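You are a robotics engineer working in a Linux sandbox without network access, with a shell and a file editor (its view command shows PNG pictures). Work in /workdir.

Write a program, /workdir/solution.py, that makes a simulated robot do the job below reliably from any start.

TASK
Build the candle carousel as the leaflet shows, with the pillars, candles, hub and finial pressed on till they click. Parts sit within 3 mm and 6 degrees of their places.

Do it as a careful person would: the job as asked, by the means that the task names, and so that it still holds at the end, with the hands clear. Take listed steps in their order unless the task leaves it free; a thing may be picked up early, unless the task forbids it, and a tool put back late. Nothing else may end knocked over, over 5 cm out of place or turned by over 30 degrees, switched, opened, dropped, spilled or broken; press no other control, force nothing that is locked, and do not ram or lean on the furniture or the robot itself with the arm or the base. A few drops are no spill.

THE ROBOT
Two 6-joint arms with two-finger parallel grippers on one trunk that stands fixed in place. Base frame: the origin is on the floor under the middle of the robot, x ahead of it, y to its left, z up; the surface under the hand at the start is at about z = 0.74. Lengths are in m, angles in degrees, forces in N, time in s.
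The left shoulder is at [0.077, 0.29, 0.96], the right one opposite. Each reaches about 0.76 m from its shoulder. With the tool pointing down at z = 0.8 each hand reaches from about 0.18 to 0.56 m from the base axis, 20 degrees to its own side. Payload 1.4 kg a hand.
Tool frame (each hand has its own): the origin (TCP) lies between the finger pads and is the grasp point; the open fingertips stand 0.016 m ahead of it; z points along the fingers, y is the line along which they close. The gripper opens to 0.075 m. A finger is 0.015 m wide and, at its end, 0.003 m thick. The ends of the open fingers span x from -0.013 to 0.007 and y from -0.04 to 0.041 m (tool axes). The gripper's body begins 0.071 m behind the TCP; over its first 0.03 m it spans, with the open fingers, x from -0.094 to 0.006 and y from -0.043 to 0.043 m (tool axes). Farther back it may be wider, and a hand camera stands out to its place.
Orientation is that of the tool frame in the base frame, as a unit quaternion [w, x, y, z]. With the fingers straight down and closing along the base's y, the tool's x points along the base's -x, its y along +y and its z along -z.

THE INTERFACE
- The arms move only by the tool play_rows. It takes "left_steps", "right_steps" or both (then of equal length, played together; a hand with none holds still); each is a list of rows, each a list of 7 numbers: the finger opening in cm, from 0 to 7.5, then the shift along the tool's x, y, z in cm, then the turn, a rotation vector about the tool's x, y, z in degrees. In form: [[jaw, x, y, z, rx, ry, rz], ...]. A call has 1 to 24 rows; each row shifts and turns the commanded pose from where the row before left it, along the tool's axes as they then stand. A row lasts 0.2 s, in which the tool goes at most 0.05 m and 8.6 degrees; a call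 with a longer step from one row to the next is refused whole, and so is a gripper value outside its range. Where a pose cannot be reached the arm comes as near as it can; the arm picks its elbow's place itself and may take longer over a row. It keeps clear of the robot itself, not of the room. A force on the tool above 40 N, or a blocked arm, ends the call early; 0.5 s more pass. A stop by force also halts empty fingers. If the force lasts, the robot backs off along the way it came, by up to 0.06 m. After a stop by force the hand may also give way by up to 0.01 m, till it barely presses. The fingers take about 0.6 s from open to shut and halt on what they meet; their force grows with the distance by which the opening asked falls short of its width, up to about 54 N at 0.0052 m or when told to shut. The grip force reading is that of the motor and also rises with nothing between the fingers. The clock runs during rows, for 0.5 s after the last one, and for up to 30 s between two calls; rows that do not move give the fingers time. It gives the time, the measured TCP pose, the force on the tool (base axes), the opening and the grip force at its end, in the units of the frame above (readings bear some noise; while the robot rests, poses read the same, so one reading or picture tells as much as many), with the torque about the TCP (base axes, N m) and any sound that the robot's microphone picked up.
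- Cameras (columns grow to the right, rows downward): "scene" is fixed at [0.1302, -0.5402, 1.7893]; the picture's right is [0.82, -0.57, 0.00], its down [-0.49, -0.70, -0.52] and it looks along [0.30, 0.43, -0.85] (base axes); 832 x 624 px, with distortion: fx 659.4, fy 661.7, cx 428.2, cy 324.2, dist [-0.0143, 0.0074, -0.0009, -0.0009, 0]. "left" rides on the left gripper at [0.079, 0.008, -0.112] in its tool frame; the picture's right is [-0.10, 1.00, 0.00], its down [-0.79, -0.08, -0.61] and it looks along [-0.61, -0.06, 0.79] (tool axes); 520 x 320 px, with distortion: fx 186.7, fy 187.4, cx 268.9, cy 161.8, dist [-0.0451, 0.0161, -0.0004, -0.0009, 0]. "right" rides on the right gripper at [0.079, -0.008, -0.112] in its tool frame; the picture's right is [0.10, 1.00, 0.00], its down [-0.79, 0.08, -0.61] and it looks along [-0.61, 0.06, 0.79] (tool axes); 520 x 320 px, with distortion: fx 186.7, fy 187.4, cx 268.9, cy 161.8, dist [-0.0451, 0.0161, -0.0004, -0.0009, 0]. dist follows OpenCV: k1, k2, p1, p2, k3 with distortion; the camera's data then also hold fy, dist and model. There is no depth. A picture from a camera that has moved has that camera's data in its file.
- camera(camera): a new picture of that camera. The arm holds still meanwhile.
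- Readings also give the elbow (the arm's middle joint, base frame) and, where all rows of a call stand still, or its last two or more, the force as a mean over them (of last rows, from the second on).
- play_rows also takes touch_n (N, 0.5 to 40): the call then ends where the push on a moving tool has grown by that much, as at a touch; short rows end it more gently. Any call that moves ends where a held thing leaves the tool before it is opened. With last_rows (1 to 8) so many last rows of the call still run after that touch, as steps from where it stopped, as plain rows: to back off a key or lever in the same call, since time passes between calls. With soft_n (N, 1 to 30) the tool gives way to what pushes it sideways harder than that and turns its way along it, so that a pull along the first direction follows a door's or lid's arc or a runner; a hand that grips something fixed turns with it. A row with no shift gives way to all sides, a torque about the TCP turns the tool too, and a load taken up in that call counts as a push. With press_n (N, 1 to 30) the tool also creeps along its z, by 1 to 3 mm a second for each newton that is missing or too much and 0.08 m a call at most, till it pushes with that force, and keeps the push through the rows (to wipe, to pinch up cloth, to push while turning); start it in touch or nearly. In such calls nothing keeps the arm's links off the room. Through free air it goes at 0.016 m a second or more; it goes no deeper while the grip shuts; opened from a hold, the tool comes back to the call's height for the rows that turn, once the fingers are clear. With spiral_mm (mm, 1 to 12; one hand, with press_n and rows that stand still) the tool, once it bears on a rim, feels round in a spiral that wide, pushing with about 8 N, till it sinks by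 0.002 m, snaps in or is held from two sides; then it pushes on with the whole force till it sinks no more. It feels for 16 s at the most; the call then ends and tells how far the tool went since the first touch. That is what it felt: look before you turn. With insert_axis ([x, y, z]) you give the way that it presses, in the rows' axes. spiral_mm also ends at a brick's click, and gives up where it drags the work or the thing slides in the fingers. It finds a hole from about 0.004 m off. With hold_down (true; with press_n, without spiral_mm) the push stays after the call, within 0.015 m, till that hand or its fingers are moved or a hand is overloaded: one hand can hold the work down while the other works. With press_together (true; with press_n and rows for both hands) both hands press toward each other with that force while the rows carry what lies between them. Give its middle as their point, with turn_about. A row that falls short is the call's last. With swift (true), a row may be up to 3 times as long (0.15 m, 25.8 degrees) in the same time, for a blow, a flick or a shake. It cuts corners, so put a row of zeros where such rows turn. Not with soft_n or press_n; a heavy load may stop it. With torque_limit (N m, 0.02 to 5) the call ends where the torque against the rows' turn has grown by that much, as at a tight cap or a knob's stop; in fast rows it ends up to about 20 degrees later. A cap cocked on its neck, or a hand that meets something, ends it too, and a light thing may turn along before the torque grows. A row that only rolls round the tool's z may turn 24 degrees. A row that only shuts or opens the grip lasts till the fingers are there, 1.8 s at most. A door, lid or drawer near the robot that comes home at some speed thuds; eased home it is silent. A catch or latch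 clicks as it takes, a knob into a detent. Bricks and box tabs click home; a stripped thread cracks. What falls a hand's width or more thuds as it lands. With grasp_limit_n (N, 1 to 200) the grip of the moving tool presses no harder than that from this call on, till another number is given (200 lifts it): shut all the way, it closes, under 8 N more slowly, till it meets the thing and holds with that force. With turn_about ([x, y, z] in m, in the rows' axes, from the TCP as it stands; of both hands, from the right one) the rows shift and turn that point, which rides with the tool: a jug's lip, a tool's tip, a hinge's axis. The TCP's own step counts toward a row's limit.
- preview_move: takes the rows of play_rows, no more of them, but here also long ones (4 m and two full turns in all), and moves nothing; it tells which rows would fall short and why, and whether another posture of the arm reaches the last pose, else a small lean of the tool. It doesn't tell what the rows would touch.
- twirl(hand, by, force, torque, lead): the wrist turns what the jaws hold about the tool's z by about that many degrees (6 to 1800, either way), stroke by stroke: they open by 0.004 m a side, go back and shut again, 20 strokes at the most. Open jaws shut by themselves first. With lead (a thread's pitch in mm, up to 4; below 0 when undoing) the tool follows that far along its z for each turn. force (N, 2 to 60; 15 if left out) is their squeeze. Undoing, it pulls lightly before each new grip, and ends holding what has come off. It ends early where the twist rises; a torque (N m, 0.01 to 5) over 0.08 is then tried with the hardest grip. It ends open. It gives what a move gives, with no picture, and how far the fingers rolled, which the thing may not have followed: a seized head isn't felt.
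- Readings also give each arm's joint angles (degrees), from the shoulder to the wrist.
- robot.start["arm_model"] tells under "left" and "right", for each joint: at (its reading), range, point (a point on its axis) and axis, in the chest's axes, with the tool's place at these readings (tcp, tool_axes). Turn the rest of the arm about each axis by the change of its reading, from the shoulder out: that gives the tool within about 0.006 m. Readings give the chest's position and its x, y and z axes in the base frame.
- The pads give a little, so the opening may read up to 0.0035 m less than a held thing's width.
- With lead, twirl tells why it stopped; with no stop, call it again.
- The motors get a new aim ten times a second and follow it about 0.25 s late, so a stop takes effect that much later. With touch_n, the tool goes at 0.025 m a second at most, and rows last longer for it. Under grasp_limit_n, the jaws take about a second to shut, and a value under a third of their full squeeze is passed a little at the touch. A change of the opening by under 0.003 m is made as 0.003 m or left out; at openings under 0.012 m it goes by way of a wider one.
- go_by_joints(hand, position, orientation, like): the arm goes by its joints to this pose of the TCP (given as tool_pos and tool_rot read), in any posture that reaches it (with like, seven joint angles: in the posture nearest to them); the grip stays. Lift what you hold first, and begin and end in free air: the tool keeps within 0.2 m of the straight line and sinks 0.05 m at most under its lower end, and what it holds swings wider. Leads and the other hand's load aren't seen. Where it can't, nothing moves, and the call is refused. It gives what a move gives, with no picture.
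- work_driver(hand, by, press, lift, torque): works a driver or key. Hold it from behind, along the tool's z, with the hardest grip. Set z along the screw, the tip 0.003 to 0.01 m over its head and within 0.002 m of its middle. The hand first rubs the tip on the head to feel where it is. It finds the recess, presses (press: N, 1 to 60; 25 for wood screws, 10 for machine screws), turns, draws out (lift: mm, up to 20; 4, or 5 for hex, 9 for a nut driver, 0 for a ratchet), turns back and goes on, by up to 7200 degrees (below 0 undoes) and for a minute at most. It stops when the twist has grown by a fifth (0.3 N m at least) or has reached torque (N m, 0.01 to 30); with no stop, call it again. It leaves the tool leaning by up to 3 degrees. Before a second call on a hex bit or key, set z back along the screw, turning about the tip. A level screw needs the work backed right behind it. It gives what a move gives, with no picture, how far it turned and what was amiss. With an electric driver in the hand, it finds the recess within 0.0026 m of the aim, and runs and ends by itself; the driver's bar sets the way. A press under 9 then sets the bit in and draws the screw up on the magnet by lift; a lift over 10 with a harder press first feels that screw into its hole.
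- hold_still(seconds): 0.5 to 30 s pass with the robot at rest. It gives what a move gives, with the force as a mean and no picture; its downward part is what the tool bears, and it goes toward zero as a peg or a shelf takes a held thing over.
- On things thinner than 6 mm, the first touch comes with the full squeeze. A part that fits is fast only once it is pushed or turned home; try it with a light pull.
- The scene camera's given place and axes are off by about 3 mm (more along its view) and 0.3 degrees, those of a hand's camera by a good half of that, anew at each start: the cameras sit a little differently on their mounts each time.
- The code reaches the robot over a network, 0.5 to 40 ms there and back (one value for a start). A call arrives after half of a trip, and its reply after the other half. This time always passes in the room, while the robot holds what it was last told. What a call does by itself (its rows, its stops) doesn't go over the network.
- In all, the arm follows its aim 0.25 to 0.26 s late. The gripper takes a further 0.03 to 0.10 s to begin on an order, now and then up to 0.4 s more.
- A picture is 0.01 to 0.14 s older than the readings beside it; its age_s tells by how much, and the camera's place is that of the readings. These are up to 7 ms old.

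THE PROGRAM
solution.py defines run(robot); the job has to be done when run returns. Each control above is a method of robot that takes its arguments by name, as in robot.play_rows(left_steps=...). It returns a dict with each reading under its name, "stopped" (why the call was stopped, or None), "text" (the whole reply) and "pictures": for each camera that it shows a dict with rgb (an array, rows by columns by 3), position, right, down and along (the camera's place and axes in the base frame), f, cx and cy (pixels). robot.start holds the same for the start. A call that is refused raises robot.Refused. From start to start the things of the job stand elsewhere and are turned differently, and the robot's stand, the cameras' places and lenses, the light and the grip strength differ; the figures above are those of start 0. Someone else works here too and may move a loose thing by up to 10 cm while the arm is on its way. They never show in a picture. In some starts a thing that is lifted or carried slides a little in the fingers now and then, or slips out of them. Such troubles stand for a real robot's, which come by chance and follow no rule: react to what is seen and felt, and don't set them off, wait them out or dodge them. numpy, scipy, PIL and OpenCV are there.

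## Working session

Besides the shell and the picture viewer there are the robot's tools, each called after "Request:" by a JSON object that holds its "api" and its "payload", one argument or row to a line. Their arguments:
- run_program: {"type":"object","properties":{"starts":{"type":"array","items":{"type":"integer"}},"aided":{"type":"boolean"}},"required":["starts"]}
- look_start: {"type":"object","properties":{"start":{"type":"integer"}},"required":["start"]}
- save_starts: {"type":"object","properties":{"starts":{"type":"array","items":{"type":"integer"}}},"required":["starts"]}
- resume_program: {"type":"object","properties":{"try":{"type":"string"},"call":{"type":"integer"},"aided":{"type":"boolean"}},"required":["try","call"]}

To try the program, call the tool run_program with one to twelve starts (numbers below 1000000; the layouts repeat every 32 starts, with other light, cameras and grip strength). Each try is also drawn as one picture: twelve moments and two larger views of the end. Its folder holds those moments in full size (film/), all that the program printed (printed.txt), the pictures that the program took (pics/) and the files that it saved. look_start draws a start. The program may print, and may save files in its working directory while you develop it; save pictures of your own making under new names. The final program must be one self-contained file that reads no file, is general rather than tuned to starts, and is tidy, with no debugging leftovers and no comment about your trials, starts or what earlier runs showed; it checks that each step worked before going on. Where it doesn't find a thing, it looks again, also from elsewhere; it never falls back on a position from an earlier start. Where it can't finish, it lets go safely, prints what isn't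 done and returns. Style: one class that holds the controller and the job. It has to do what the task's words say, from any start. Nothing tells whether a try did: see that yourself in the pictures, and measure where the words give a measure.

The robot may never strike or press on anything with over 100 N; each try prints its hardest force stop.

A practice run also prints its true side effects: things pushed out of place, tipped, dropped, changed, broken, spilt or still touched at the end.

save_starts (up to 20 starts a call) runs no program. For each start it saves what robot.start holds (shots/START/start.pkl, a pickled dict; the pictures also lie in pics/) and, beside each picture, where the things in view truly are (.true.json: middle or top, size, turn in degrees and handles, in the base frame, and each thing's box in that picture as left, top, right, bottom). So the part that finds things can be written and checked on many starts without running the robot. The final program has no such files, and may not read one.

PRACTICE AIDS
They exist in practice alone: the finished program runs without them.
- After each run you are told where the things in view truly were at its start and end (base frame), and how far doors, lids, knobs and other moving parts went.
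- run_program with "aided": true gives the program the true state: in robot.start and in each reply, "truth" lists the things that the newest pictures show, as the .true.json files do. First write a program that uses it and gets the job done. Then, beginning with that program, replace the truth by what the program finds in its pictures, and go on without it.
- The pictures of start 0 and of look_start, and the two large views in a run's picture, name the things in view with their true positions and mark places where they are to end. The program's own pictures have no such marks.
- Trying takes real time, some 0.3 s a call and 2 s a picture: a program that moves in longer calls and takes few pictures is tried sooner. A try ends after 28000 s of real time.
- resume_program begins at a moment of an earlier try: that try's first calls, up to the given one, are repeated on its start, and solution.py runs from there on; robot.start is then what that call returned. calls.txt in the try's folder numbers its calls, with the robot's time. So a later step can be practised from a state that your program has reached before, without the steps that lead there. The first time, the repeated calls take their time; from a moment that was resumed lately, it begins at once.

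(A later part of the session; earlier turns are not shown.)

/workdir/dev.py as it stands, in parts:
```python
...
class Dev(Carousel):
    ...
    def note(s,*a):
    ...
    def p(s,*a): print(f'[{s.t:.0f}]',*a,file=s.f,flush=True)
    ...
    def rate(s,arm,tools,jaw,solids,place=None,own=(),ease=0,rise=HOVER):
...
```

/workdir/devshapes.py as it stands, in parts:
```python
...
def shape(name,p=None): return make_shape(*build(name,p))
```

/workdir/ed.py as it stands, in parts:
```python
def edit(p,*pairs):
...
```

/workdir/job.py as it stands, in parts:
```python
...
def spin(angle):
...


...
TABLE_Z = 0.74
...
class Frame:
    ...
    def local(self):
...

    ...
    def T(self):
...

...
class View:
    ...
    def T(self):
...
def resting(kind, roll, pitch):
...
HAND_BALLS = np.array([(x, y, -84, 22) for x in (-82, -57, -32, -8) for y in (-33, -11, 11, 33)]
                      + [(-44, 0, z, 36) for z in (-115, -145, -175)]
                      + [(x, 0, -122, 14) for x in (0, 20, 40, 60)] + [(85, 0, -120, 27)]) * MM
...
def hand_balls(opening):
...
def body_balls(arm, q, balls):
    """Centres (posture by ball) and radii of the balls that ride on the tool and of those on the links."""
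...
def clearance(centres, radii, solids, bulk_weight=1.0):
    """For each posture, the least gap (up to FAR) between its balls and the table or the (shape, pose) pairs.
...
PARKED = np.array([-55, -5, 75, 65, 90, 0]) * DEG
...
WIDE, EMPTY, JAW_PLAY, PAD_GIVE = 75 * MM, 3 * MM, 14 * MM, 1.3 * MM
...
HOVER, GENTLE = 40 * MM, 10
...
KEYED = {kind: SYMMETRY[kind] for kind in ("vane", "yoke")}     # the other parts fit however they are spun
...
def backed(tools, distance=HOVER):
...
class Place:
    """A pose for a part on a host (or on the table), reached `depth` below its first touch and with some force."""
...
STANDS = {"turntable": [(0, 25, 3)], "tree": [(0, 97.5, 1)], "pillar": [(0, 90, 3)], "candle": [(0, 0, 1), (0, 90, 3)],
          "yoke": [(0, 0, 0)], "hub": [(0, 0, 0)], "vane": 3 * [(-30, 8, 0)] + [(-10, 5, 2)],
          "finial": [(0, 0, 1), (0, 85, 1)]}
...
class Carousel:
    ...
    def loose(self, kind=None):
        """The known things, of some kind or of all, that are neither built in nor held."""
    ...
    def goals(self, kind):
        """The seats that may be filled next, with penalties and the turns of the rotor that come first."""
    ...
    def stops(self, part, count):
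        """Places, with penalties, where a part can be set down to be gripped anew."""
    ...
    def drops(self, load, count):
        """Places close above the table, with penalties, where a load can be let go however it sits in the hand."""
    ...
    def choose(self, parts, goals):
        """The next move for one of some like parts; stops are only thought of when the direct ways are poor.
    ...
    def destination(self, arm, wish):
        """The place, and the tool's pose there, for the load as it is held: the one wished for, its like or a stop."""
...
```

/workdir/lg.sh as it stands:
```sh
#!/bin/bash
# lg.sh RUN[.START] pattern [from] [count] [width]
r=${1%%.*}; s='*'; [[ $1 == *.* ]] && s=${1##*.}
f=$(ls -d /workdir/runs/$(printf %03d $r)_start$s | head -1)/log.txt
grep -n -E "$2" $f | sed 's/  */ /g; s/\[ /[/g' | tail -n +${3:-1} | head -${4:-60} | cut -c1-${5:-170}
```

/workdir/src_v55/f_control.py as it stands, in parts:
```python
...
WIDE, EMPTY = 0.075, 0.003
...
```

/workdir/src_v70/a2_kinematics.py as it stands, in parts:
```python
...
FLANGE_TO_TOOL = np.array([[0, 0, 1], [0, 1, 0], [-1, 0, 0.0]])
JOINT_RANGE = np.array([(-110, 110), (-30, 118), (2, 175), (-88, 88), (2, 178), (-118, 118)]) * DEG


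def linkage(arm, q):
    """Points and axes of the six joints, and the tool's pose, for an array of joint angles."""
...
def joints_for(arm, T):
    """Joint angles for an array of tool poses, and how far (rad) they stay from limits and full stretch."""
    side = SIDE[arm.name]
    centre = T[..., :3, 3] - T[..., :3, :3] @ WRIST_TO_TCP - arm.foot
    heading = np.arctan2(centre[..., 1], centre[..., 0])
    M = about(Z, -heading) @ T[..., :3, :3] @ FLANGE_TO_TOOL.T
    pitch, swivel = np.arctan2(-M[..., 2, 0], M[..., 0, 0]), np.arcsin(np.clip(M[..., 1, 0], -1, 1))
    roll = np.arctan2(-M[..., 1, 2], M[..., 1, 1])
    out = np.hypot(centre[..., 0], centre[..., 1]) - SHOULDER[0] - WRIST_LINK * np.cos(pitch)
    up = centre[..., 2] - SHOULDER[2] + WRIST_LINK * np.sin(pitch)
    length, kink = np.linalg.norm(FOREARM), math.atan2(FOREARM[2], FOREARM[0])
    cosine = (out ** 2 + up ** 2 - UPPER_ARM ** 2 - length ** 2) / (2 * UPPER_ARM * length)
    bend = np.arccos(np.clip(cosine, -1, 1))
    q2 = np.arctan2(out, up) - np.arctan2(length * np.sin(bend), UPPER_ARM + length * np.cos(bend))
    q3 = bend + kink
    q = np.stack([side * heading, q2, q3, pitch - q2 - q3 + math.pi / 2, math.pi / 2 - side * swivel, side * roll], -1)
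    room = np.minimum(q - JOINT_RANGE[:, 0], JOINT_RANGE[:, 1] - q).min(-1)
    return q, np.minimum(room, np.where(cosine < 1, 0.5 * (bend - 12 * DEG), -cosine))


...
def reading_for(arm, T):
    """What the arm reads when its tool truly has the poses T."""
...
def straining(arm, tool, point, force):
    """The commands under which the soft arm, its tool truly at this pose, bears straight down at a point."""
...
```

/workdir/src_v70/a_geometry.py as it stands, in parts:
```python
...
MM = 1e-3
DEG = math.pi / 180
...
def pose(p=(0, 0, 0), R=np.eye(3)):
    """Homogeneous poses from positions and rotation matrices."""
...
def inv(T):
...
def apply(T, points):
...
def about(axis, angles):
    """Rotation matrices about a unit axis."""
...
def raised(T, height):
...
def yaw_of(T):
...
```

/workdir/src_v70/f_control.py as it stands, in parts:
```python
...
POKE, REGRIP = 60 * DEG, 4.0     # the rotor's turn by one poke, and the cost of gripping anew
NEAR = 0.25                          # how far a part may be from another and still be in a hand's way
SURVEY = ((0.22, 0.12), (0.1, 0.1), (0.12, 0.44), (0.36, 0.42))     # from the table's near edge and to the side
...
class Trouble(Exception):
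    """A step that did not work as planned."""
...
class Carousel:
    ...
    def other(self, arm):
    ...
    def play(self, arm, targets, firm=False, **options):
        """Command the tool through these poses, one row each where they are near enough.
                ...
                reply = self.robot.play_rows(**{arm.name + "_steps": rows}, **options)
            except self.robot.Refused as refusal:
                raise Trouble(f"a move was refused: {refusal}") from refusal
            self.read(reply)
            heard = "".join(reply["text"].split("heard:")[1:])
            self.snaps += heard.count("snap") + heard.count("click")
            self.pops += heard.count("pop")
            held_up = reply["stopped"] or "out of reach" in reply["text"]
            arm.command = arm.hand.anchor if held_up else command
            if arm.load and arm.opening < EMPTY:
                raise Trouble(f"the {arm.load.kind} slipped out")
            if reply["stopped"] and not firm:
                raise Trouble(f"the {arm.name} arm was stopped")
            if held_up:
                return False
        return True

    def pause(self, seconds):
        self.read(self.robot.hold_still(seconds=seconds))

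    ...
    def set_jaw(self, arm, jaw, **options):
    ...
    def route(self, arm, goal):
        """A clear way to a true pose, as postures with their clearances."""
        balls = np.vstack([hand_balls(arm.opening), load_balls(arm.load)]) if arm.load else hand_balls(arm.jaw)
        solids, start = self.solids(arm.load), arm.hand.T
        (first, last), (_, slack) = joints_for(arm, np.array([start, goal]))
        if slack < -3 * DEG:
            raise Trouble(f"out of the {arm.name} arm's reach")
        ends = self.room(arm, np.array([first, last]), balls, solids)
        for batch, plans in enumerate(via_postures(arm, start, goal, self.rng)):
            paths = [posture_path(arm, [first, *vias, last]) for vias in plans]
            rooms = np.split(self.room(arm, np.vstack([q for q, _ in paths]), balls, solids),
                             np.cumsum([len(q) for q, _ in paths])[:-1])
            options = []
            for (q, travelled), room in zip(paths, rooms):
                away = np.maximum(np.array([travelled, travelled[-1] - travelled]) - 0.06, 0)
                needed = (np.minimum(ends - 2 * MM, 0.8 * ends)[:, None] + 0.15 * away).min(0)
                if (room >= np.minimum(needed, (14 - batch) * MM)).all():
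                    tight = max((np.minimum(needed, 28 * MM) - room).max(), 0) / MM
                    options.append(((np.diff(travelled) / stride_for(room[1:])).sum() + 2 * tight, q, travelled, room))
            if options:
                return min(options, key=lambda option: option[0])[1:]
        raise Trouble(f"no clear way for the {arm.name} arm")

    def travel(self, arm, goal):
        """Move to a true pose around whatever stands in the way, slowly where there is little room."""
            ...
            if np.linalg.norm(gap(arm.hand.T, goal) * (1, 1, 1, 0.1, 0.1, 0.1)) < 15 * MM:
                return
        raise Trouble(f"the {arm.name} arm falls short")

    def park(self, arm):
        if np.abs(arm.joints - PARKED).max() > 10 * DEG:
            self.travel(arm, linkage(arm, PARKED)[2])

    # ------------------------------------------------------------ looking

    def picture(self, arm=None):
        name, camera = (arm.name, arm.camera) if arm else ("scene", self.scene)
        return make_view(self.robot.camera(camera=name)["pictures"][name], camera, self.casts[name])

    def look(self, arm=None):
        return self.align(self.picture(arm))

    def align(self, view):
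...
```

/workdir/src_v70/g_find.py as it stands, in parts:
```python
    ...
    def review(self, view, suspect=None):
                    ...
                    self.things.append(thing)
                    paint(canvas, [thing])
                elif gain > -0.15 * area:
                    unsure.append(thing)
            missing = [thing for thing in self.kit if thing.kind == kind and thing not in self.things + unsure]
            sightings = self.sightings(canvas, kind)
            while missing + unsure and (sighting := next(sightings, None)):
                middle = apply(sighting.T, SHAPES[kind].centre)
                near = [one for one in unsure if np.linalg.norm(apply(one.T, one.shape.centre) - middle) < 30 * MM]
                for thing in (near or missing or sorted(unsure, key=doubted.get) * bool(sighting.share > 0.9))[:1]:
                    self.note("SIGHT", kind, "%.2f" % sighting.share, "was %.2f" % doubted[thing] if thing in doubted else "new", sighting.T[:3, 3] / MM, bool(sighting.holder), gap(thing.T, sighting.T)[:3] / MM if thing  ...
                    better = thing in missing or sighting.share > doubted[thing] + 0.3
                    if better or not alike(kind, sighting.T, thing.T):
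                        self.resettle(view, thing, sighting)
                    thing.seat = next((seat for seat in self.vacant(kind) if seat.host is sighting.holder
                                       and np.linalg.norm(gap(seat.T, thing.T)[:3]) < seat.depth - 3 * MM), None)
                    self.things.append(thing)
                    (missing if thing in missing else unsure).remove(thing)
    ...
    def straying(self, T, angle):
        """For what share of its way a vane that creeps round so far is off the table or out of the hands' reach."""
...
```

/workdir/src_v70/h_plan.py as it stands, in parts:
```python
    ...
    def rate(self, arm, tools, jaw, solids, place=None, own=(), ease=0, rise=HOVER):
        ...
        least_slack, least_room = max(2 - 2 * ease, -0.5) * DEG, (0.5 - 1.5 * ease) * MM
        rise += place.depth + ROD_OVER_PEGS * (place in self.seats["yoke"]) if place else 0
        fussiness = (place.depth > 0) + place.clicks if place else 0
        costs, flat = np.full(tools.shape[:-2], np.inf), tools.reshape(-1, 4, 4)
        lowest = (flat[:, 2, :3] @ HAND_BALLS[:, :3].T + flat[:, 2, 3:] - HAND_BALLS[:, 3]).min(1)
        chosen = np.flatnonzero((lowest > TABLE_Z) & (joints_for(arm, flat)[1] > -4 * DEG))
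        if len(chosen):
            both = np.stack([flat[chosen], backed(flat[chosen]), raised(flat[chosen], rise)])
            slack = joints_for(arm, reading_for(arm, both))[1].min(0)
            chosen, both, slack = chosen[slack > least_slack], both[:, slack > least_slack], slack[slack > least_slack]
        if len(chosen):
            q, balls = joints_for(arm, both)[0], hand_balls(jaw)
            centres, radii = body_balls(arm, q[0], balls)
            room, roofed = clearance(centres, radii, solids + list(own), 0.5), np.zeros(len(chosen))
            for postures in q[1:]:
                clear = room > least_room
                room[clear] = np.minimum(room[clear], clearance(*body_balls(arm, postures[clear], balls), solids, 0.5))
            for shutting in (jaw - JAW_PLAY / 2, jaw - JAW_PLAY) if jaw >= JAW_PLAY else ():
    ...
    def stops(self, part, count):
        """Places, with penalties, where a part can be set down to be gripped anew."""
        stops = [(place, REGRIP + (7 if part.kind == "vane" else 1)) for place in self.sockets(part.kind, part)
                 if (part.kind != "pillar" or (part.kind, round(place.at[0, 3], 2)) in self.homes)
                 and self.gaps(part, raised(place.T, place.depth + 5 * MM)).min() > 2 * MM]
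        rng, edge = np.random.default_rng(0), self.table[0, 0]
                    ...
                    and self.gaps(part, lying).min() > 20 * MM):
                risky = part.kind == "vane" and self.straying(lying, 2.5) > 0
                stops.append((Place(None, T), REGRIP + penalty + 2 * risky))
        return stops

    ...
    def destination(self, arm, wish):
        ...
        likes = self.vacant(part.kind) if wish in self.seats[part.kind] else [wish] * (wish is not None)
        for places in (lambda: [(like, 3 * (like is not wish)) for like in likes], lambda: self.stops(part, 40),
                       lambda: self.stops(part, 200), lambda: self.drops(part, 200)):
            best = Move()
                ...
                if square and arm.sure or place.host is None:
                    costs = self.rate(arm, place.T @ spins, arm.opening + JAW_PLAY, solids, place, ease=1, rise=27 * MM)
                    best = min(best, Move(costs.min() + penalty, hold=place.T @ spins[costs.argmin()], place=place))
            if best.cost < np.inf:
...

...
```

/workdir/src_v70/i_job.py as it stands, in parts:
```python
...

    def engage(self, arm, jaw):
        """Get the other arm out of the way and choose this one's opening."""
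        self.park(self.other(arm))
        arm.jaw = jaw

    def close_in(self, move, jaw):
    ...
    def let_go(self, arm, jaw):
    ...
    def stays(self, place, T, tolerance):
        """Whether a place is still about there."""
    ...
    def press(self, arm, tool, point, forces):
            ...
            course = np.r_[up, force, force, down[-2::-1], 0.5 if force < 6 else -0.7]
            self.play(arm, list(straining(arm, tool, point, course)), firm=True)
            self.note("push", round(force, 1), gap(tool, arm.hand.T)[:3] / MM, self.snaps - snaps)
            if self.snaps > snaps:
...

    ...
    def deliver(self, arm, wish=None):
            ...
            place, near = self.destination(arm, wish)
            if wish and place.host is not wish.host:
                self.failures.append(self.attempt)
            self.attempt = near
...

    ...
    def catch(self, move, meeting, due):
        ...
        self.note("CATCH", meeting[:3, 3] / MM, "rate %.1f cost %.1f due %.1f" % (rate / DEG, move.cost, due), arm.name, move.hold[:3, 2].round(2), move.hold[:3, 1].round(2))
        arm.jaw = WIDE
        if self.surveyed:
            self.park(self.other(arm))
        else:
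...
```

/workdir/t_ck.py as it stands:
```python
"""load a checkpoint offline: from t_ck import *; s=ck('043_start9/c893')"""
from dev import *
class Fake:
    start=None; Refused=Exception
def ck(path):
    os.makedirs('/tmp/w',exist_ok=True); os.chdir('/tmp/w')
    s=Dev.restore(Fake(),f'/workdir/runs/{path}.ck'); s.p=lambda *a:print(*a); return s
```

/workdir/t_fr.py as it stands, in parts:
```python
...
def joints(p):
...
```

```bash
cd /workdir; grep -h "shut .* 13.8 " runs/06[2-9]*/log.txt runs/070*/log.txt | awk '$3<11.5||$3>13.2||1{print $3}' | sort -n | tr '\n' ' '; echo; for s in 216 218; do ./lg.sh 70.$s 'TROUBLE (out|there)' 0 5 100; done; ./lg.sh 70.216 '' 436 26 200;  ./lg.sh 70.218 '' 28 30 200
```

```text
8.8 8.9 9.0 9.0 9.0 9.0 9.0 9.0 9.0 9.0 9.1 9.1 9.1 9.1 9.1 9.1 9.2 12.1 12.4 12.4 12.5 12.5 12.5 12.5 12.5 12.5 12.5 12.5 12.5 12.5 12.5 12.5 12.5 12.5 12.5 12.5 12.5 12.5 12.5 12.5 12.5 12.5 12.5 12.5 12.6 12.6 12.6 12.6 12.6 12.6 12.6 12.6 12.6 12.6 12.6 12.6 12.6 12.6 12.6 12.6 12.6 12.6 12.6 12.6 12.6 12.6 12.6 12.6 12.6 12.6 12.6 12.6 12.6 12.6 12.6 12.6 12.6 12.6 12.6 12.6 12.6 12.6 12.6 12.6 12.6 12.6 12.6 12.7 12.7 12.7 12.7 12.7 12.7 12.7 12.7 12.7 12.7 12.7 12.7 12.7 12.8 12.8 12.8 12.8 12.8 12.8 12.8 12.9 12.9 13.1 13.2 13.3 
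449:[845] TROUBLE out of the left arm's reach
455:[847] TROUBLE out of the left arm's reach
45:[30] TROUBLE there is no place for the vane
436:[827] pick turntable [0. 0. 0. 0. -0. -12.] 0 137 145
437:[827] LOOK 146 left moved [-0.8 0.3 0.2 -0.2 -0.2 -0.2] 0.60s fing 0.15/81 fing 0.27/56
438:
439:[827] CHECKPOINT c638 call 638 real 856 robot 504
440:[827] STEP vane
441:[827] LOOK 147 scene moved [0. 0. -0. -0. 0. -0.] 0.52s yoke 0.50/54 hub 0.36/35
442:[827] MOVE vane left cost 2.3 from [548.6 217. 765.2] to ('hub', array([566.8, -16.8, 960.3])) grip [24. 0. 5.4] [0.8 0. -0.6] [0. 1. 0.]
443:[832] LOOK 148 left moved [0.3 -0. 0.4 -0.1 0.2 0. ] 0.63s tree 0.54/48
444:[832] confirm vane 0.89/50 True [0. 0.1 -0. ] [0. -0. 0.]
445:[835] LOOK 149 left moved [-0.6 -0.7 -0.1 0.1 0.1 0. ] 1.69s tree 0.53/90 vane 0.46/51 vane 0.33/38
446:[837] shut 9.0 9.8 [1.8 0. 1.1]
447:[844] LOOK 150 left moved [0.2 0.3 -0.2 0. 0. -0.1] 0.98s tree 0.55/83 tree 0.54/50 vane 0.78/45
448:[844] DRAWN tray 0.72/246 [3. 0.2 30.4] [-0.3 -0.6 0. ]
449:[845] TROUBLE out of the left arm's reach
450:
451:[845] CHECKPOINT c650 call 650 real 875 robot 518
452:[845] STEP vane
453:[847] LOOK 151 left moved [0. -0.3 0.1 -0. -0. -0.1] 0.88s vane 0.73/43
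454:[847] load 0.73/43
455:[847] TROUBLE out of the left arm's reach
456:
457:[847] CHECKPOINT c652 call 652 real 878 robot 520
458:[847] STEP vane
459:[849] LOOK 152 left moved [0. -0.1 0.1 0. -0.1 0.1] 0.32s vane 0.81/46
460:[849] load 0.81/46
461:[853] LOOK 153 left moved [0.1 0.9 0.4 -0. 0. -0. ] 0.33s vane 0.75/51
28:[0] pick vane [0. 0. 0. 0. 0. 0.] 3 0 61
29:[0] pick vane [6. 25.8 0. 0. -0. 12. ] 3 81 84
30:[0] pick vane [0. 0. 0. 0. 0. 0.] 3 0 66
31:[0] pick vane [0. 0. 0. 0. 0. 0.] 3 0 64
32:[0] CATCH [493. 679.4 751.9] rate 2.1 cost 0.5 due 19.7 left [-0.5 0.5 -0.7] [-0.1 -0.9 -0.5]
33:[0] LOOK 3 left moved [-11.7 -0.8 -2.9 -0.9 -3.1 -0.9] 4.51s vane 0.42/24
34:[13] LOOK 4 left moved [-10.8 8.2 -5.7 0.3 0.3 0.4] 1.09s leaf 0.50/107 vane 0.30/45
35:[13] DOUBT leaflet 0.50/107 0.00 0.01 [718.8 13.9 741. ]
36:[13] DOUBT vane 0.30/45 0.01 0.01 [378.5 470.8 764.4]
37:[13] caught up [1.1 -3.5 -0.5] [501.2 655.5 752. ] lead 7.5
38:[13] repinch 0.5 [-0.2 -0.4 14.3]
39:[23] gentle 9.6
40:[25] shut 9.0 0.0 [-0.7 -0.2 -1.8]
41:[27] LOOK 5 left moved [-0.6 0.8 0.1 0. -0.1 0. ] 0.51s tray 0.25/26 vane 0.62/134
42:[27] load 0.62/134
43:[30] LOOK 6 scene moved [-0.6 0.5 0.6 -0. -0. -0. ] 4.43s vane 0.33/21
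44:[30] SIGHT block 0.84 new [446.4 -261.9 740. ] False 
45:[30] TROUBLE there is no place for the vane
46:
47:[30] CHECKPOINT c18 call 18 real 77 robot 20
48:[30] STEP survey
49:[45] LOOK 7 left moved [-0.5 0.4 -0.2 0.1 -0. 0.1] 0.23s tray 0.47/38 vane 0.60/136
50:[45] load 0.60/136
51:[50] LOOK 8 left moved [-1.3 2.1 2.5 0.2 0.3 -0.1] 0.90s vane 0.63/101
52:[50] load 0.63/101
53:[50] LOOK 9 scene moved [0.1 0.3 0.1 -0. 0. -0. ] 3.43s vane 0.00/39
54:[52] LOOK 10 left moved [-0.2 0.4 -0.3 0.1 -0. -0.1] 1.88s vane 0.68/102
55:[52] load 0.68/102
56:[62] down 14 0.3,-0.2,0.7/0.0 1.2,-0.5,-0.4/0.0 1.1,0.5,-0.2/0.0 1.0,0.4,-0.2/0.8 0.9,-0.7,-0.9/1.5 0.7,0.2,-0.4/1.5 0.2,1.8,-0.7/2.3 0.6,-0.0,-0.7/3.0
57:[66] LOOK 11 scene moved [0.2 0.1 0.2 -0. 0. -0. ] 3.03s vane 0.00/39
```

```bash
cd /workdir; export OMP_NUM_THREADS=1; ./lg.sh 70.218 '' 56 14 200; cat > t_x.py <<'E'
from t_ck import *
s=ck('070_start218/c18'); a=s.arms[0]; part=a.load; print(part.kind,part.local[:3,:3].round(2),a.opening,a.sure,s.table,[t.kind for t in s.things])
s.setbacks=0
solids=s.solids(part); spins=spin(KEYED['vane'])@inv(part.local)
for name,pl in (('stops',s.stops(part,40)),('stops',s.stops(part,200)),('drops',s.drops(part,200))):
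    c=np.array([s.rate(a,p.T@spins,a.opening+JAW_PLAY,solids,p,ease=1,rise=27*MM).min() for p,_ in pl]); print(name,len(pl),np.isfinite(c).sum(),np.sort(c)[:5])
E
python3 t_x.py
```

```text
56:[62] down 14 0.3,-0.2,0.7/0.0 1.2,-0.5,-0.4/0.0 1.1,0.5,-0.2/0.0 1.0,0.4,-0.2/0.8 0.9,-0.7,-0.9/1.5 0.7,0.2,-0.4/1.5 0.2,1.8,-0.7/2.3 0.6,-0.0,-0.7/3.0
57:[66] LOOK 11 scene moved [0.2 0.1 0.2 -0. 0. -0. ] 3.03s vane 0.00/39
58:[66] LOOK 12 left moved [0.1 0.4 0.5 -0.1 0. -0. ] 0.53s vane 0.67/104
59:[66] load 0.67/104
60:[74] down 10 -1.5,0.4,2.4/0.0 0.8,-0.0,0.0/0.0 0.8,0.1,-3.3/0.0 0.5,0.6,-6.7/0.0 0.9,0.3,-9.2/0.0 1.2,0.3,-10.7/0.0
61:[74] home [1.2 0.3 1.3] [-0.1 -0.1 0. ] soft 4.5
62:[75] push 1 [0.3 -0.5 0. ] 0
63:[77] LOOK 13 left moved [0.6 -0.7 -0.2 0.1 0.1 -0.2] 1.53s 
64:[77] RELEASED vane 0.90/131 [0.4 -0.1 1.7] tilt 2.2
65:[77] DOUBT tray 0.59/206 0.06 0.07 [453.6 396.1 740. ]
66:[77] LOOK 14 scene moved [0.2 0.1 0.2 -0. 0. -0. ] 1.84s vane 0.00/28
67:[77] DOUBT vane 0.00/28 0.00 0.30 [528.1 396. 765.8]
68:[84] LOOK 15 scene moved [0.2 0. 0.2 0. 0. -0. ] 2.11s 
69:[89] LOOK 16 left moved [-0.3 0.5 0.6 -0. 0. 0.2] 2.69s pill 0.49/30
vane [[ 0.8  0.  -0.6]
 [ 0.  -1.  -0. ]
 [-0.6  0.  -0.8]] 0.009 True [[ 0.3 -0.6]
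 [ 1.   0.8]] ['base', 'tray', 'rack', 'yoke', 'turntable', 'hub', 'pillar', 'pillar', 'pillar', 'candle', 'candle', 'candle', 'vane', 'vane', 'vane', 'vane', 'vane', 'tree', 'tree', 'tree', 'finial', 'leaflet', 'vane', 'block']
stops 40 1 [1.4 inf inf inf inf]
stops 188 1 [1.4 inf inf inf inf]
drops 7 2 [0.  0.6 inf inf inf]
```

```bash
cd /workdir; export OMP_NUM_THREADS=1; head -20 src/a_geometry.py; grep -n "def resting" -A10 src/*.py; grep -n "def yaw_of" -A4 src/*.py; cat ed.py; cat > e1.py <<'E'
from ed import edit
edit('a2_kinematics.py',
("""    room = np.minimum(q - JOINT_RANGE[:, 0], JOINT_RANGE[:, 1] - q).min(-1)
""","""    low, high = JOINT_RANGE.T
    offsets = arm.hand.error[:6]
    room = np.minimum(q - np.maximum(low, low - STOPS - offsets), np.minimum(high, high + STOPS - offsets) - q).min(-1)
"""),
("""(-118, 118)]) * DEG
""","""(-118, 118)]) * DEG
STOPS = 2 * DEG     # how far beyond the range of its readings a joint truly ends
"""))
edit('h_plan.py',
("""            slack = joints_for(arm, reading_for(arm, both))[1].min(0)
""","""            slack = np.minimum(joints_for(arm, reading_for(arm, both))[1], joints_for(arm, both)[1] + 4 * DEG).min(0)
"""),
("""                risky = part.kind == "vane" and self.straying(lying, 2.5) > 0
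                stops.append((Place(None, T), REGRIP + penalty + 2 * risky))
""","""                risk = sum(cost for angle, cost in RISKS if part.kind == "vane" and self.straying(lying, angle))
                stops.append((Place(None, T), REGRIP + penalty + risk))
"""),
("""        for places in (lambda: [(like, 3 * (like is not wish)) for like in likes], lambda: self.stops(part, 40),
""","""        if part.kind == "vane" and wish and wish.host is None and wish.T[2, 2] > 0.8:
            spot = pose(wish.T[:3, 3] * (1, 1, 0), about(Z, yaw_of(wish.T)))
            likes += [Place(None, spot @ resting("vane", *angles)) for *angles, _ in STANDS["vane"][-2:]]
        for places in (lambda: [(like, 3 * (like is not wish)) for like in likes], lambda: self.stops(part, 40),
"""),
("""                    costs = self.rate(arm, place.T @ spins, arm.opening + JAW_PLAY, solids, place, ease=1, rise=27 * MM)
""","""                    tools = raised(place.T @ spins, 3 * MM * (place.host is None))     # the fingertips may graze it
                    costs = self.rate(arm, tools, arm.opening + JAW_PLAY, solids, place, ease=1, rise=27 * MM)
"""))
edit('f_control.py',
("""NEAR = 0.25 ""","""RISKS = ((150 * DEG, 2), (80 * DEG, 7))     # of laying a vane where it would stray if it crept round so far
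NEAR = 0.25 """),
("""            arm.command = arm.hand.anchor if held_up else command
""","""            arm.command = self.halted(arm, reply["text"]) if held_up else command
"""),
("""    def pause(self, seconds):
""","""    def halted(self, arm, text):
        \"\"\"Where the command stands once a move is cut short; a wrist joint may truly end before the command does.\"\"\"
        q = arm.joints.copy()
        for k in range(3, 6):
            if f"joint {k + 1} at its end" in text:
                q[k] = JOINT_RANGE[k, int(q[k] > JOINT_RANGE[k].mean())]
        return linkage(arm, q)[2] @ inv(linkage(arm, arm.joints)[2]) @ arm.hand.anchor

    def pause(self, seconds):
"""),
("""        if slack < -3 * DEG:
""","""        if slack < -5 * DEG:
"""),
("""    # ------------------------------------------------------------ looking
""","""    def ready(self, arm, jaw):
        \"\"\"Give the empty jaws another opening, after drawing back to where they touch nothing by that.\"\"\"
        if abs(jaw - arm.opening) < EMPTY:
            return
        here, before = arm.hand.T, arm.jaw
        tools = np.array([here, backed(here), raised(backed(here), HOVER), linkage(arm, PARKED)[2]])
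        q, slack = joints_for(arm, tools)
        balls = np.vstack([hand_balls(opening) for opening in np.linspace(arm.opening, jaw, 4)])
        free = self.room(arm, q, balls, self.solids()) > 12 * MM
        if not free[0]:
            self.travel(arm, tools[np.r_[free[:-1] & (slack[:-1] > 3 * DEG), True].argmax()])
        self.set_jaw(arm, jaw)
        if arm.opening > jaw + 1.5 * EMPTY:
            self.let_go(arm, before)
            raise Trouble(f"something is between the {arm.name} jaws")

    # ------------------------------------------------------------ looking
"""))
edit('i_job.py',
("""        \"\"\"Get the other arm out of the way and choose this one's opening.\"\"\"
        self.park(self.other(arm))
        arm.jaw = jaw
""","""        \"\"\"Get the other arm out of the way and set this one's opening.\"\"\"
        self.park(self.other(arm))
        self.ready(arm, jaw)
"""),
("""            self.play(arm, list(straining(arm, tool, point, course)), firm=True)
""","""            if not self.play(arm, list(straining(arm, tool, point, course)), firm=True):
                self.failures.append(self.attempt)
"""),
("""            if wish and place.host is not wish.host:
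""","""            if wish and (place.host is not wish.host or place.host is None and not self.stays(place, wish.T, 0.02)):
"""),
("""        arm.jaw = WIDE
        if self.surveyed:
""","""        self.ready(arm, WIDE)
        if self.surveyed:
"""))
edit('g_find.py',
("""                near = [one for one in unsure if np.linalg.norm(apply(one.T, one.shape.centre) - middle) < 30 * MM]
""","""                within_reach = (120 if kind == "base" else 30) * MM
                near = [one for one in unsure if np.linalg.norm(apply(one.T, one.shape.centre) - middle) < within_reach]
"""))
E
python3 e1.py && python3 build.py
```

```text
"""Builds the candle carousel with two soft arms and three cameras.

The parts are found by fitting solid models to the pictures' colours and edges. One joint estimate holds the errors of
the arms, the cameras and all parts, and every picture narrows it. Grips, regrips and ways are planned among the
models. Each step is checked by the jaws' gap, by pictures and by the clicks that are heard, and is repeated if it
has not worked.
"""
import functools
import itertools
import math
from dataclasses import dataclass, field, replace

import cv2
import numpy as np
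from scipy.spatial import ConvexHull
from scipy.spatial.transform import Rotation

MM = 1e-3
DEG = math.pi / 180
X, Y, Z = np.eye(3)
src/d2_detect.py:29:def resting(kind, roll, pitch):
src/d2_detect.py-30-    R = about(Y, pitch * DEG) @ about(X, roll * DEG)
src/d2_detect.py-31-    return pose(Z * (TABLE_Z - (SHAPES[kind].edge_points @ R[2]).min()), R)
src/d2_detect.py-32-
src/d2_detect.py-33-
src/d2_detect.py-34-SHARES = share_table()
src/d2_detect.py-35-# Roll and pitch in which things rest: as laid out, and after a fall.
src/d2_detect.py-36-RESTS = dict.fromkeys(SHAPES, [(0, 0)]) | {
src/d2_detect.py-37-    "turntable": [(0, 25), (0, 0)], "tree": [(0, 0), (0, 97.5), (0, 60)], "pillar": [(0, 90)], "candle": [(0, 90)],
src/d2_detect.py-38-    "finial": [(0, 85)], "vane": [(-30, 8), (0, 0), (-25, -6), (-25, 18)]}
src/d2_detect.py-39-FALLS = {"turntable": [(0, 45), (0, 70), (0, 106)], "candle": [(0, 0)], "finial": [(0, 0)], "vane": [(-76, -5)],
src/a_geometry.py:104:def yaw_of(T):
src/a_geometry.py-105-    return math.atan2(T[1, 0], T[0, 0])
src/a_geometry.py-106-
src/a_geometry.py-107-
src/a_geometry.py-108-def tilt_of(T):
def edit(p,*pairs):
    p='/workdir/src/'+p; s=open(p).read()
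    for old,new in pairs:
        if isinstance(old,tuple):
            i=s.index(old[0]); j=s.index(old[1],i) if old[1] else len(s); s=s[:i]+new+s[j:]
        else:
            assert s.count(old)==1,(p,old,s.count(old)); s=s.replace(old,new)
    open(p,'w').write(s)
```

```bash
cd /workdir; export OMP_NUM_THREADS=1; cat > e1.py <<'E'
from ed import edit
edit('f_control.py',
(("    def ready(self, arm, jaw):","    # ------------------------------------------------------------ looking"),
'''    def withdraw(self, arm, jaw):
        """Draw the hand back, if need be, to where its jaws can go to this opening without touching anything."""
        here = arm.hand.T
        tools = np.array([here, backed(here), raised(backed(here), HOVER), linkage(arm, PARKED)[2]])
        q, slack = joints_for(arm, tools)
        balls = np.vstack([hand_balls(opening) for opening in np.linspace(arm.opening, jaw, 4)])
        free = self.room(arm, q, balls, self.solids()) > 12 * MM
        if not free[0]:
            self.note("withdraw", free, slack / DEG)
            self.travel(arm, tools[np.r_[free[:-1] & (slack[:-1] > 3 * DEG), True].argmax()])

'''))
edit('i_job.py',
("""    def engage(self, arm, jaw):
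""",'''    def ready(self, arm, jaw):
        """Give the empty jaws an opening."""
        if abs(jaw - arm.opening) > EMPTY:
            self.withdraw(arm, jaw)
            self.set_jaw(arm, jaw)
        arm.jaw = jaw
        if arm.opening > jaw + 1.5 * EMPTY:
            self.let_go(arm, arm.opening + JAW_PLAY)
            raise Trouble(f"something is between the {arm.name} jaws")

    def engage(self, arm, jaw):
'''))
E
python3 e1.py && python3 build.py && timeout 500 python3 t_mock.py 3 2>&1 | tail -5; cat sol_dev.py
cat > t_x.py <<'E'
from t_ck import *
s=ck('070_start218/c18'); a=s.arms[0]; part=a.load
s.setbacks=0; t=time.time()
p,h=s.destination(a,None); print(p.host and p.host.kind,p.T[:3,3],time.time()-t)
solids=s.solids(part); spins=spin(KEYED['vane'])@inv(part.local)
for name,pl in (('stops',s.stops(part,40)),('stops',s.stops(part,200)),('drops',s.drops(part,200))):
    c=np.array([s.rate(a,raised(p.T@spins,3*MM),a.opening+JAW_PLAY,solids,p,ease=1,rise=27*MM).min() for p,_ in pl]); print(name,len(pl),np.isfinite(c).sum(),np.sort(c)[:5])
for c in ('070_start220/c820','070_start220/c787','070_start222/c1065','070_start222/c1104'):
    s=ck(c); k='finial' if '220' in c else 'vane'; t=time.time(); m=s.choose(s.loose(k),s.goals(k)); print(c,m.cost,m.arm.name,m.part.T[:3,3],m.place.T[:3,3],joints_for(m.arm,reading_for(m.arm,backed(m.part.T@m.hold)))[0]/DEG,time.time()-t)
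E
python3 t_x.py
```

```text
           ~~~~~~~~~~^^^^^^^^^^^^^^^^^^^
  File "/workdir/job.py", line 171, in joints_for
    offsets = arm.hand.error[:6]
              ^^^^^^^^
AttributeError: 'types.SimpleNamespace' object has no attribute 'hand'
import sys; sys.path.insert(0,'/workdir')
import os
os.environ['OMP_NUM_THREADS']=os.environ['OPENBLAS_NUM_THREADS']='1'
from dev import *
import traceback
RESUME={}
def run(robot):
    ck=RESUME.get(int(os.getcwd().split('start')[-1]))
    if ck: s=Dev.restore(robot,'/workdir/runs/'+ck); s.patience=40
    else: s=Dev(robot)
    s.verbose=False; import job; job.print=lambda *a: None if a[0]=='Setback:' else print(*a)
    try: s.run()
    except Halt as h: print('HALT',h)
    except Exception: s.p(traceback.format_exc()); print(traceback.format_exc()[-300:])
    print('real %.0fs robot %.0fs clicks %d'%(time.time()-s.t0,s.t,s.snaps-s.pops))
tray [0.5 0.4 0.8] 1.356614351272583
stops 40 1 [1.3 inf inf inf inf]
stops 188 1 [1.3 inf inf inf inf]
drops 7 2 [0.  0.5 inf inf inf]
070_start220/c820 5.818438235900016 right [0.2 0.1 0.7] [ 0.4 -0.   1. ] [ 70.1  54.9  63.   59.   92.9 -16.6] 0.3660159111022949
070_start220/c787 5.780691101164943 right [ 0.5 -0.3  0.7] [ 0.4 -0.   1. ] [ 8.4 51.2 71.6 55.7 91.1 -0.9] 0.3235456943511963
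070_start222/c1065 17.163728993668364 left [0.4 0.5 0.8] [0.4 0.5 0.8] [-36.7  55.8  68.1  61.5  64.   -9.5] 26.07792639732361
070_start222/c1104 12.41991052847894 left [0.4 0.5 0.8] [ 0.3 -0.   0.8] [-22.8  62.6  50.3  75.3  93.2   0.9] 21.837387561798096
```

```bash
cd /workdir; export OMP_NUM_THREADS=1; grep -n "SimpleNamespace" mock.py t_mock.py; cat > t_x.py <<'E'
from t_ck import *
s=ck('070_start218/c18'); a=s.arms[0]; part=a.load
s.setbacks=0; t=time.time(); print(part.local[:3,3]/MM,part.local[:3,:3].round(2).tolist())
solids=s.solids(part); spins=spin(KEYED['vane'])@inv(part.local)
for p,pen in s.stops(part,60):
    T=raised(p.T@spins,3*MM)[0]
    both=np.stack([T,backed(T),raised(T,.027)]); q,sl=joints_for(a,both); ce,ra=body_balls(a,q,hand_balls(.023))
    print(p.T[:3,3]/MM,'%.0f'%(yaw_of(p.T)/DEG),pen,'low %.1f'%(((T[2,:3]@HAND_BALLS[:,:3].T+T[2,3]-HAND_BALLS[:,3]).min()-TABLE_Z)/MM),sl/DEG,clearance(ce,ra,[],.5)/MM,clearance(ce,ra,solids,.5)/MM)
E
python3 t_x.py | head -64
```

```text
mock.py:4:from types import SimpleNamespace as NS
[-21.1   0.   24.6] [[0.8, 0.02, -0.6], [0.01, -1.0, -0.02], [-0.6, 0.01, -0.8]]
[378.7 395.6 764.3] -0 11.0 low 52.8 [-53.  -53.6 -53. ] [19.7 40.  40. ] [ 2.5 29.8 22.4]
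[378.7 395.6 764.3] 90 11.0 low 52.8 [ -7.6 -10.8  -7.6] [19.7 40.  40. ] [-3.  19.9 22.4]
[378.7 395.6 764.3] 180 11.0 low 52.7 [23.2 20.7 24.9] [19.7 40.  40. ] [ 2.5 -8.4  3.6]
[378.7 395.6 764.3] -90 11.0 low 52.7 [27.1 21.7 27.1] [19.7 40.  40. ] [-3.  19.4 22.4]
[528.7 320.6 764.3] -0 11.0 low 52.8 [ -92.4 -106.1  -93.4] [15.5 40.  38.9] [-3.2  6.5  4.1]
[528.7 320.6 764.3] 90 11.0 low 52.8 [11.8  7.3 11.8] [19.7 40.  40. ] [-3.  27.4 22.4]
[528.7 320.6 764.3] -90 11.0 low 52.7 [15.7 12.2 15.7] [19.7 40.  40. ] [-3.  27.4 22.4]
[528.7 395.6 764.3] -0 11.0 low 52.8 [ -95.9 -109.6  -97. ] [15.1 40.  38.3] [ 9.1 23.5 25.5]
[528.7 395.6 764.3] 90 11.0 low 52.9 [ -1.2 -61.8  -7.3] [19.7 40.  40. ] [-3.  26.  22.4]
[528.7 395.6 764.3] 180 11.0 low 52.7 [45.1 47.6 44.6] [19.7 40.  40. ] [ 2.5 29.8 22.4]
[528.7 395.6 764.3] -90 11.0 low 52.7 [23.8 22.  22.9] [19.7 40.  40. ] [-3.  27.4 22.4]
[528.7 470.6 764.4] -0 11.0 low 52.9 [-104.3 -118.  -105.4] [14.3 39.1 36.9] [-3.  18.8 14. ]
[528.7 470.6 764.4] 90 11.0 low 52.9 [-72.3 -80.5 -73.6] [17.2 40.  40. ] [-3.   6.   8.3]
[528.7 470.6 764.4] -90 11.0 low 52.7 [24.4 23.5 23.6] [19.7 40.  40. ] [-3.  27.4 22.4]
[461.5 526.5 752.3] 99 4.0 low 8.8 [-22.3 -28.5 -22.3] [-1.3 16.6 17.9] [-1.3 16.6 17.9]
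[ 486.9 -356.2  752.3] -39 4.0 low 8.8 [-296.6 -316.2 -296.4] [ 8.  16.1 16.7] [-1.6 -5.9 -1.2]
[ 482.9 -437.9  752.3] 77 4.0 low 8.8 [-115.3  -98.7 -114.9] [ 3.9 16.8 18. ] [-10.6 -10.4  -8.1]
[432.2 542.  752.3] 153 6.0 low 8.8 [39.4 33.9 39.2] [-1.3 16.6 17.9] [-1.3 16.6 13.1]
[ 339.4 -445.1  752.6] -64 15.0 low 24.9 [-316.4 -338.4 -316.9] [ 1.2 16.9 16.1] [-5.6 -1.5 -4. ]
[600.3 -62.3 752.3] -121 4.0 low 8.8 [-200.9 -215.9 -200.8] [ 4.7 15.6 16.4] [-21.3 -16.  -19.6]
[ 354.3 -436.3  752.3] -24 13.0 low 8.8 [-250.5 -262.4 -250.6] [ 2.4 13.8 14.5] [-3.4  4.2  4.8]
[597.3 -32.8 752.3] -41 4.0 low 8.8 [-217.7 -238.9 -217.4] [ 8.6 17.3 18.1] [ 1.5  9.4 10.2]
[ 604.5 -419.5  752.3] -156 4.0 low 8.8 [-354.6 -367.6 -354.8] [ 2.8 13.  13.6] [-10.3   1.8  -8. ]
[576.7 440.4 752.3] 4 6.0 low 8.8 [-156.9 -175.8 -156.6] [ 6.3 17.2 18.1] [0.3 5.  5.9]
[ 419.6 -438.1  752.3] 155 6.0 low 8.8 [-187.7 -186.4 -188. ] [-0.5 13.  14. ] [ -7.2 -15.   -8.9]
[446.1 545.3 752.3] 129 4.0 low 8.8 [22.3 15.7 22.3] [-1.3 16.6 17.9] [-1.3 16.6 17.9]
[ 571.6 -446.2  752.6] 60 6.0 low 24.9 [-209.1 -201.8 -209.8] [-2.2 17.3 15.4] [-10.5 -10.1 -10.1]
[584.7 432.4 752.6] 18 8.0 low 24.9 [-141.3 -157.7 -141.7] [ 2.6 23.9 23.1] [-3.4 10.5 11.1]
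[587.2 409.8 752.3] 12 6.0 low 8.8 [-150.9 -168.6 -150.6] [ 5.6 16.9 17.9] [-0.4  5.8  5.8]
[ 495.8 -421.7  752.6] -58 8.0 low 24.9 [-357.7 -381.  -358.1] [ 1.2 16.2 15.4] [1.2 8.8 8.4]
[310.1  32.5 752.3] 39 4.0 low 8.8 [ -3.8 -13.2  -3.8] [-1.3 16.6 17.9] [-1.5 11.  10.9]
[ 548.4 -429.8  752.3] -95 6.0 low 8.8 [-423.9 -452.5 -423.5] [11.7 17.7 18.3] [11.7 17.7 18.3]
[ 604.  -137.8  752.3] 92 13.0 low 8.8 [13.8 21.9 14. ] [-1.3 16.6 17.9] [-6.   3.1  1.2]
[ 485.7 -354.   752.3] -129 6.0 low 8.8 [-315.3 -336.1 -315. ] [ 8.8 16.3 16.9] [ 1.8 -2.7  1.8]
[ 591.1 -436.6  752.6] 37 15.0 low 24.9 [-259.9 -260.8 -260.8] [-5.9 11.7 10.3] [-15.  -12.1  -9. ]
[ 568.8 -126.2  752.3] 44 6.0 low 8.8 [-80.8 -80.3 -81. ] [-1.  15.6 16.8] [-10.8   5.9  -7.7]
[ 477.4 -378.3  752.6] -55 8.0 low 24.9 [-318.2 -340.4 -318.7] [ 1.3 17.  16.2] [1.3 9.1 8.8]
[ 419.1 -409.4  752.3] 174 6.0 low 8.8 [-220.6 -226.3 -220.9] [-1.  12.4 13.2] [ -3.2 -20.4 -13.8]
[ 415.4 -436.8  752.6] 155 8.0 low 24.9 [-155.3 -148.5 -156.1] [-0.6 21.4 19.2] [ -4.4 -13.1  -4.5]
[ 553.  -442.8  752.3] 42 6.0 low 8.8 [-177.7 -168.9 -177.8] [ 2.5 14.7 15.7] [-17.4 -12.2  -7. ]
[ 485.5 -422.8  752.6] -94 8.0 low 24.9 [-350.4 -372.6 -350.9] [ 0.6 15.8 14.9] [ 0.6 15.8 14.9]
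[ 612.2 -369.   752.6] -129 6.0 low 24.9 [-315.7 -328.3 -316.5] [-4.3 11.8 10.6] [-11.5  -6.6  -3.6]
[ 583.8 -115.8  752.6] 59 15.0 low 24.9 [-101.7 -102.3 -102.6] [ 0.4 25.2 23.2] [-9.4 15.2 -4.2]
[ 480.7 -422.3  752.3] -105 6.0 low 8.8 [-384.2 -411.1 -383.9] [11.3 17.5 18.2] [10.7  9.  10.7]
[580.6 424.2 752.3] -8 6.0 low 8.8 [-161.  -180.4 -160.6] [ 6.6 17.3 18.2] [0.5 5.1 6. ]
[345.6  30.7 752.3] 79 4.0 low 8.8 [25.9 20.5 25.7] [-1.3 16.6 17.9] [-10.1   4.1   1.6]
[ 577.  -437.9  752.3] -110 6.0 low 8.8 [-436.8 -464.  -436.5] [11.3 17.2 17.8] [11.3 17.2 17.8]
[ 447.4 -394.5  752.3] -65 6.0 low 8.8 [-335.7 -360.3 -335.4] [10.6 17.2 17.9] [0.9 7.6 8.2]
[ 587.4 -296.5  752.3] -73 4.0 low 8.8 [-351.  -377.6 -350.6] [11.2 17.7 18.3] [-5.8 -5.  -4.4]
[ 591.4 -441.9  752.3] 173 4.0 low 8.8 [-275.4 -277.  -275.7] [-1.2 11.5 12.4] [-12.1  -6.3  -6.5]
[496.  534.8 752.3] 74 6.0 low 8.8 [-75.3 -84.4 -75.4] [-0.5 16.  17.4] [-0.5 16.  17.4]
[ 344.4 -416.4  752.3] 10 4.0 low 8.8 [-149.1 -149.6 -149.4] [-1.  13.5 14.6] [-5.8 -3.9  0.5]
[ 418.1 -441.4  752.3] -69 6.0 low 8.8 [-359.7 -385.1 -359.4] [10.8 17.3 17.9] [10.8 12.9  8.2]
[ 488.  -339.6  752.3] -87 4.0 low 8.8 [-330.2 -356.2 -329.8] [11.  17.7 18.3] [11.  11.8 11.6]
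[427.5 537.  752.3] 56 4.0 low 8.8 [-76.6 -89.  -76.4] [ 0.4 16.5 17.7] [ 0.4 16.5 17.7]
[ 604.8 -427.6  752.6] 46 15.0 low 24.9 [-244.  -242.2 -244.9] [-5.  13.1 11.6] [-12.9 -10.6 -12.3]
[ 462.5 -419.5  752.6] -34 8.0 low 24.9 [-321.3 -340.8 -321.9] [-0.4 15.4 14.5] [-0.4 -1.4 -0.2]
[ 411.8 -387.2  752.3] -117 13.0 low 8.8 [-326.1 -350.4 -325.8] [10.5 17.2 17.9] [ -5.5 -12.1  -9.4]
[371.8 128.2 752.6] -83 15.0 low 24.9 [-23.2 -24.8 -23.2] [ 4.1 33.5 31.1] [ -3.  -11.5  -2.6]
[601.4 392.1 752.3] -20 6.0 low 8.8 [-171.3 -191.3 -170.9] [ 7.2 17.3 18.2] [-1.3  3.1  4.9]
```

```bash
cd /workdir; export OMP_NUM_THREADS=1; cat > e1.py <<'E'
from ed import edit
edit('h_plan.py',
("""                    tools = raised(place.T @ spins, 3 * MM * (place.host is None))     # the fingertips may graze it
                    costs = self.rate(arm, tools, arm.opening + JAW_PLAY, solids, place, ease=1, rise=27 * MM)
""","""                    falls = np.array([0, 6 * MM] if place.host is None else [0])     # if the fingertips land first
                    tools = np.array([raised(place.T @ spins, fall) for fall in falls])
                    costs = self.rate(arm, tools, arm.opening + JAW_PLAY, solids, place, ease=1, rise=27 * MM)
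                    costs = (costs + falls[:, None] / (2 * MM)).min(0)
"""))
E
python3 e1.py && python3 build.py; grep -n "NS(" mock.py; cat > t_x.py <<'E'
from t_ck import *
s=ck('070_start218/c18'); a=s.arms[0]; part=a.load
s.setbacks=0; t=time.time()
p,h=s.destination(a,None); print(p.host and p.host.kind,p.T[:3,3]/MM,time.time()-t)
E
python3 t_x.py
```

```text
9:        s.cmd={h:tool_pose(s.start,h) for h in HANDS}; s.arm={h:NS(name=h,foot=np.add(s.start['chest position'],s.start['arm_model'][h]['point'][0])) for h in HANDS}
None [446.1 545.3 752.3] 1.6815872192382812
```

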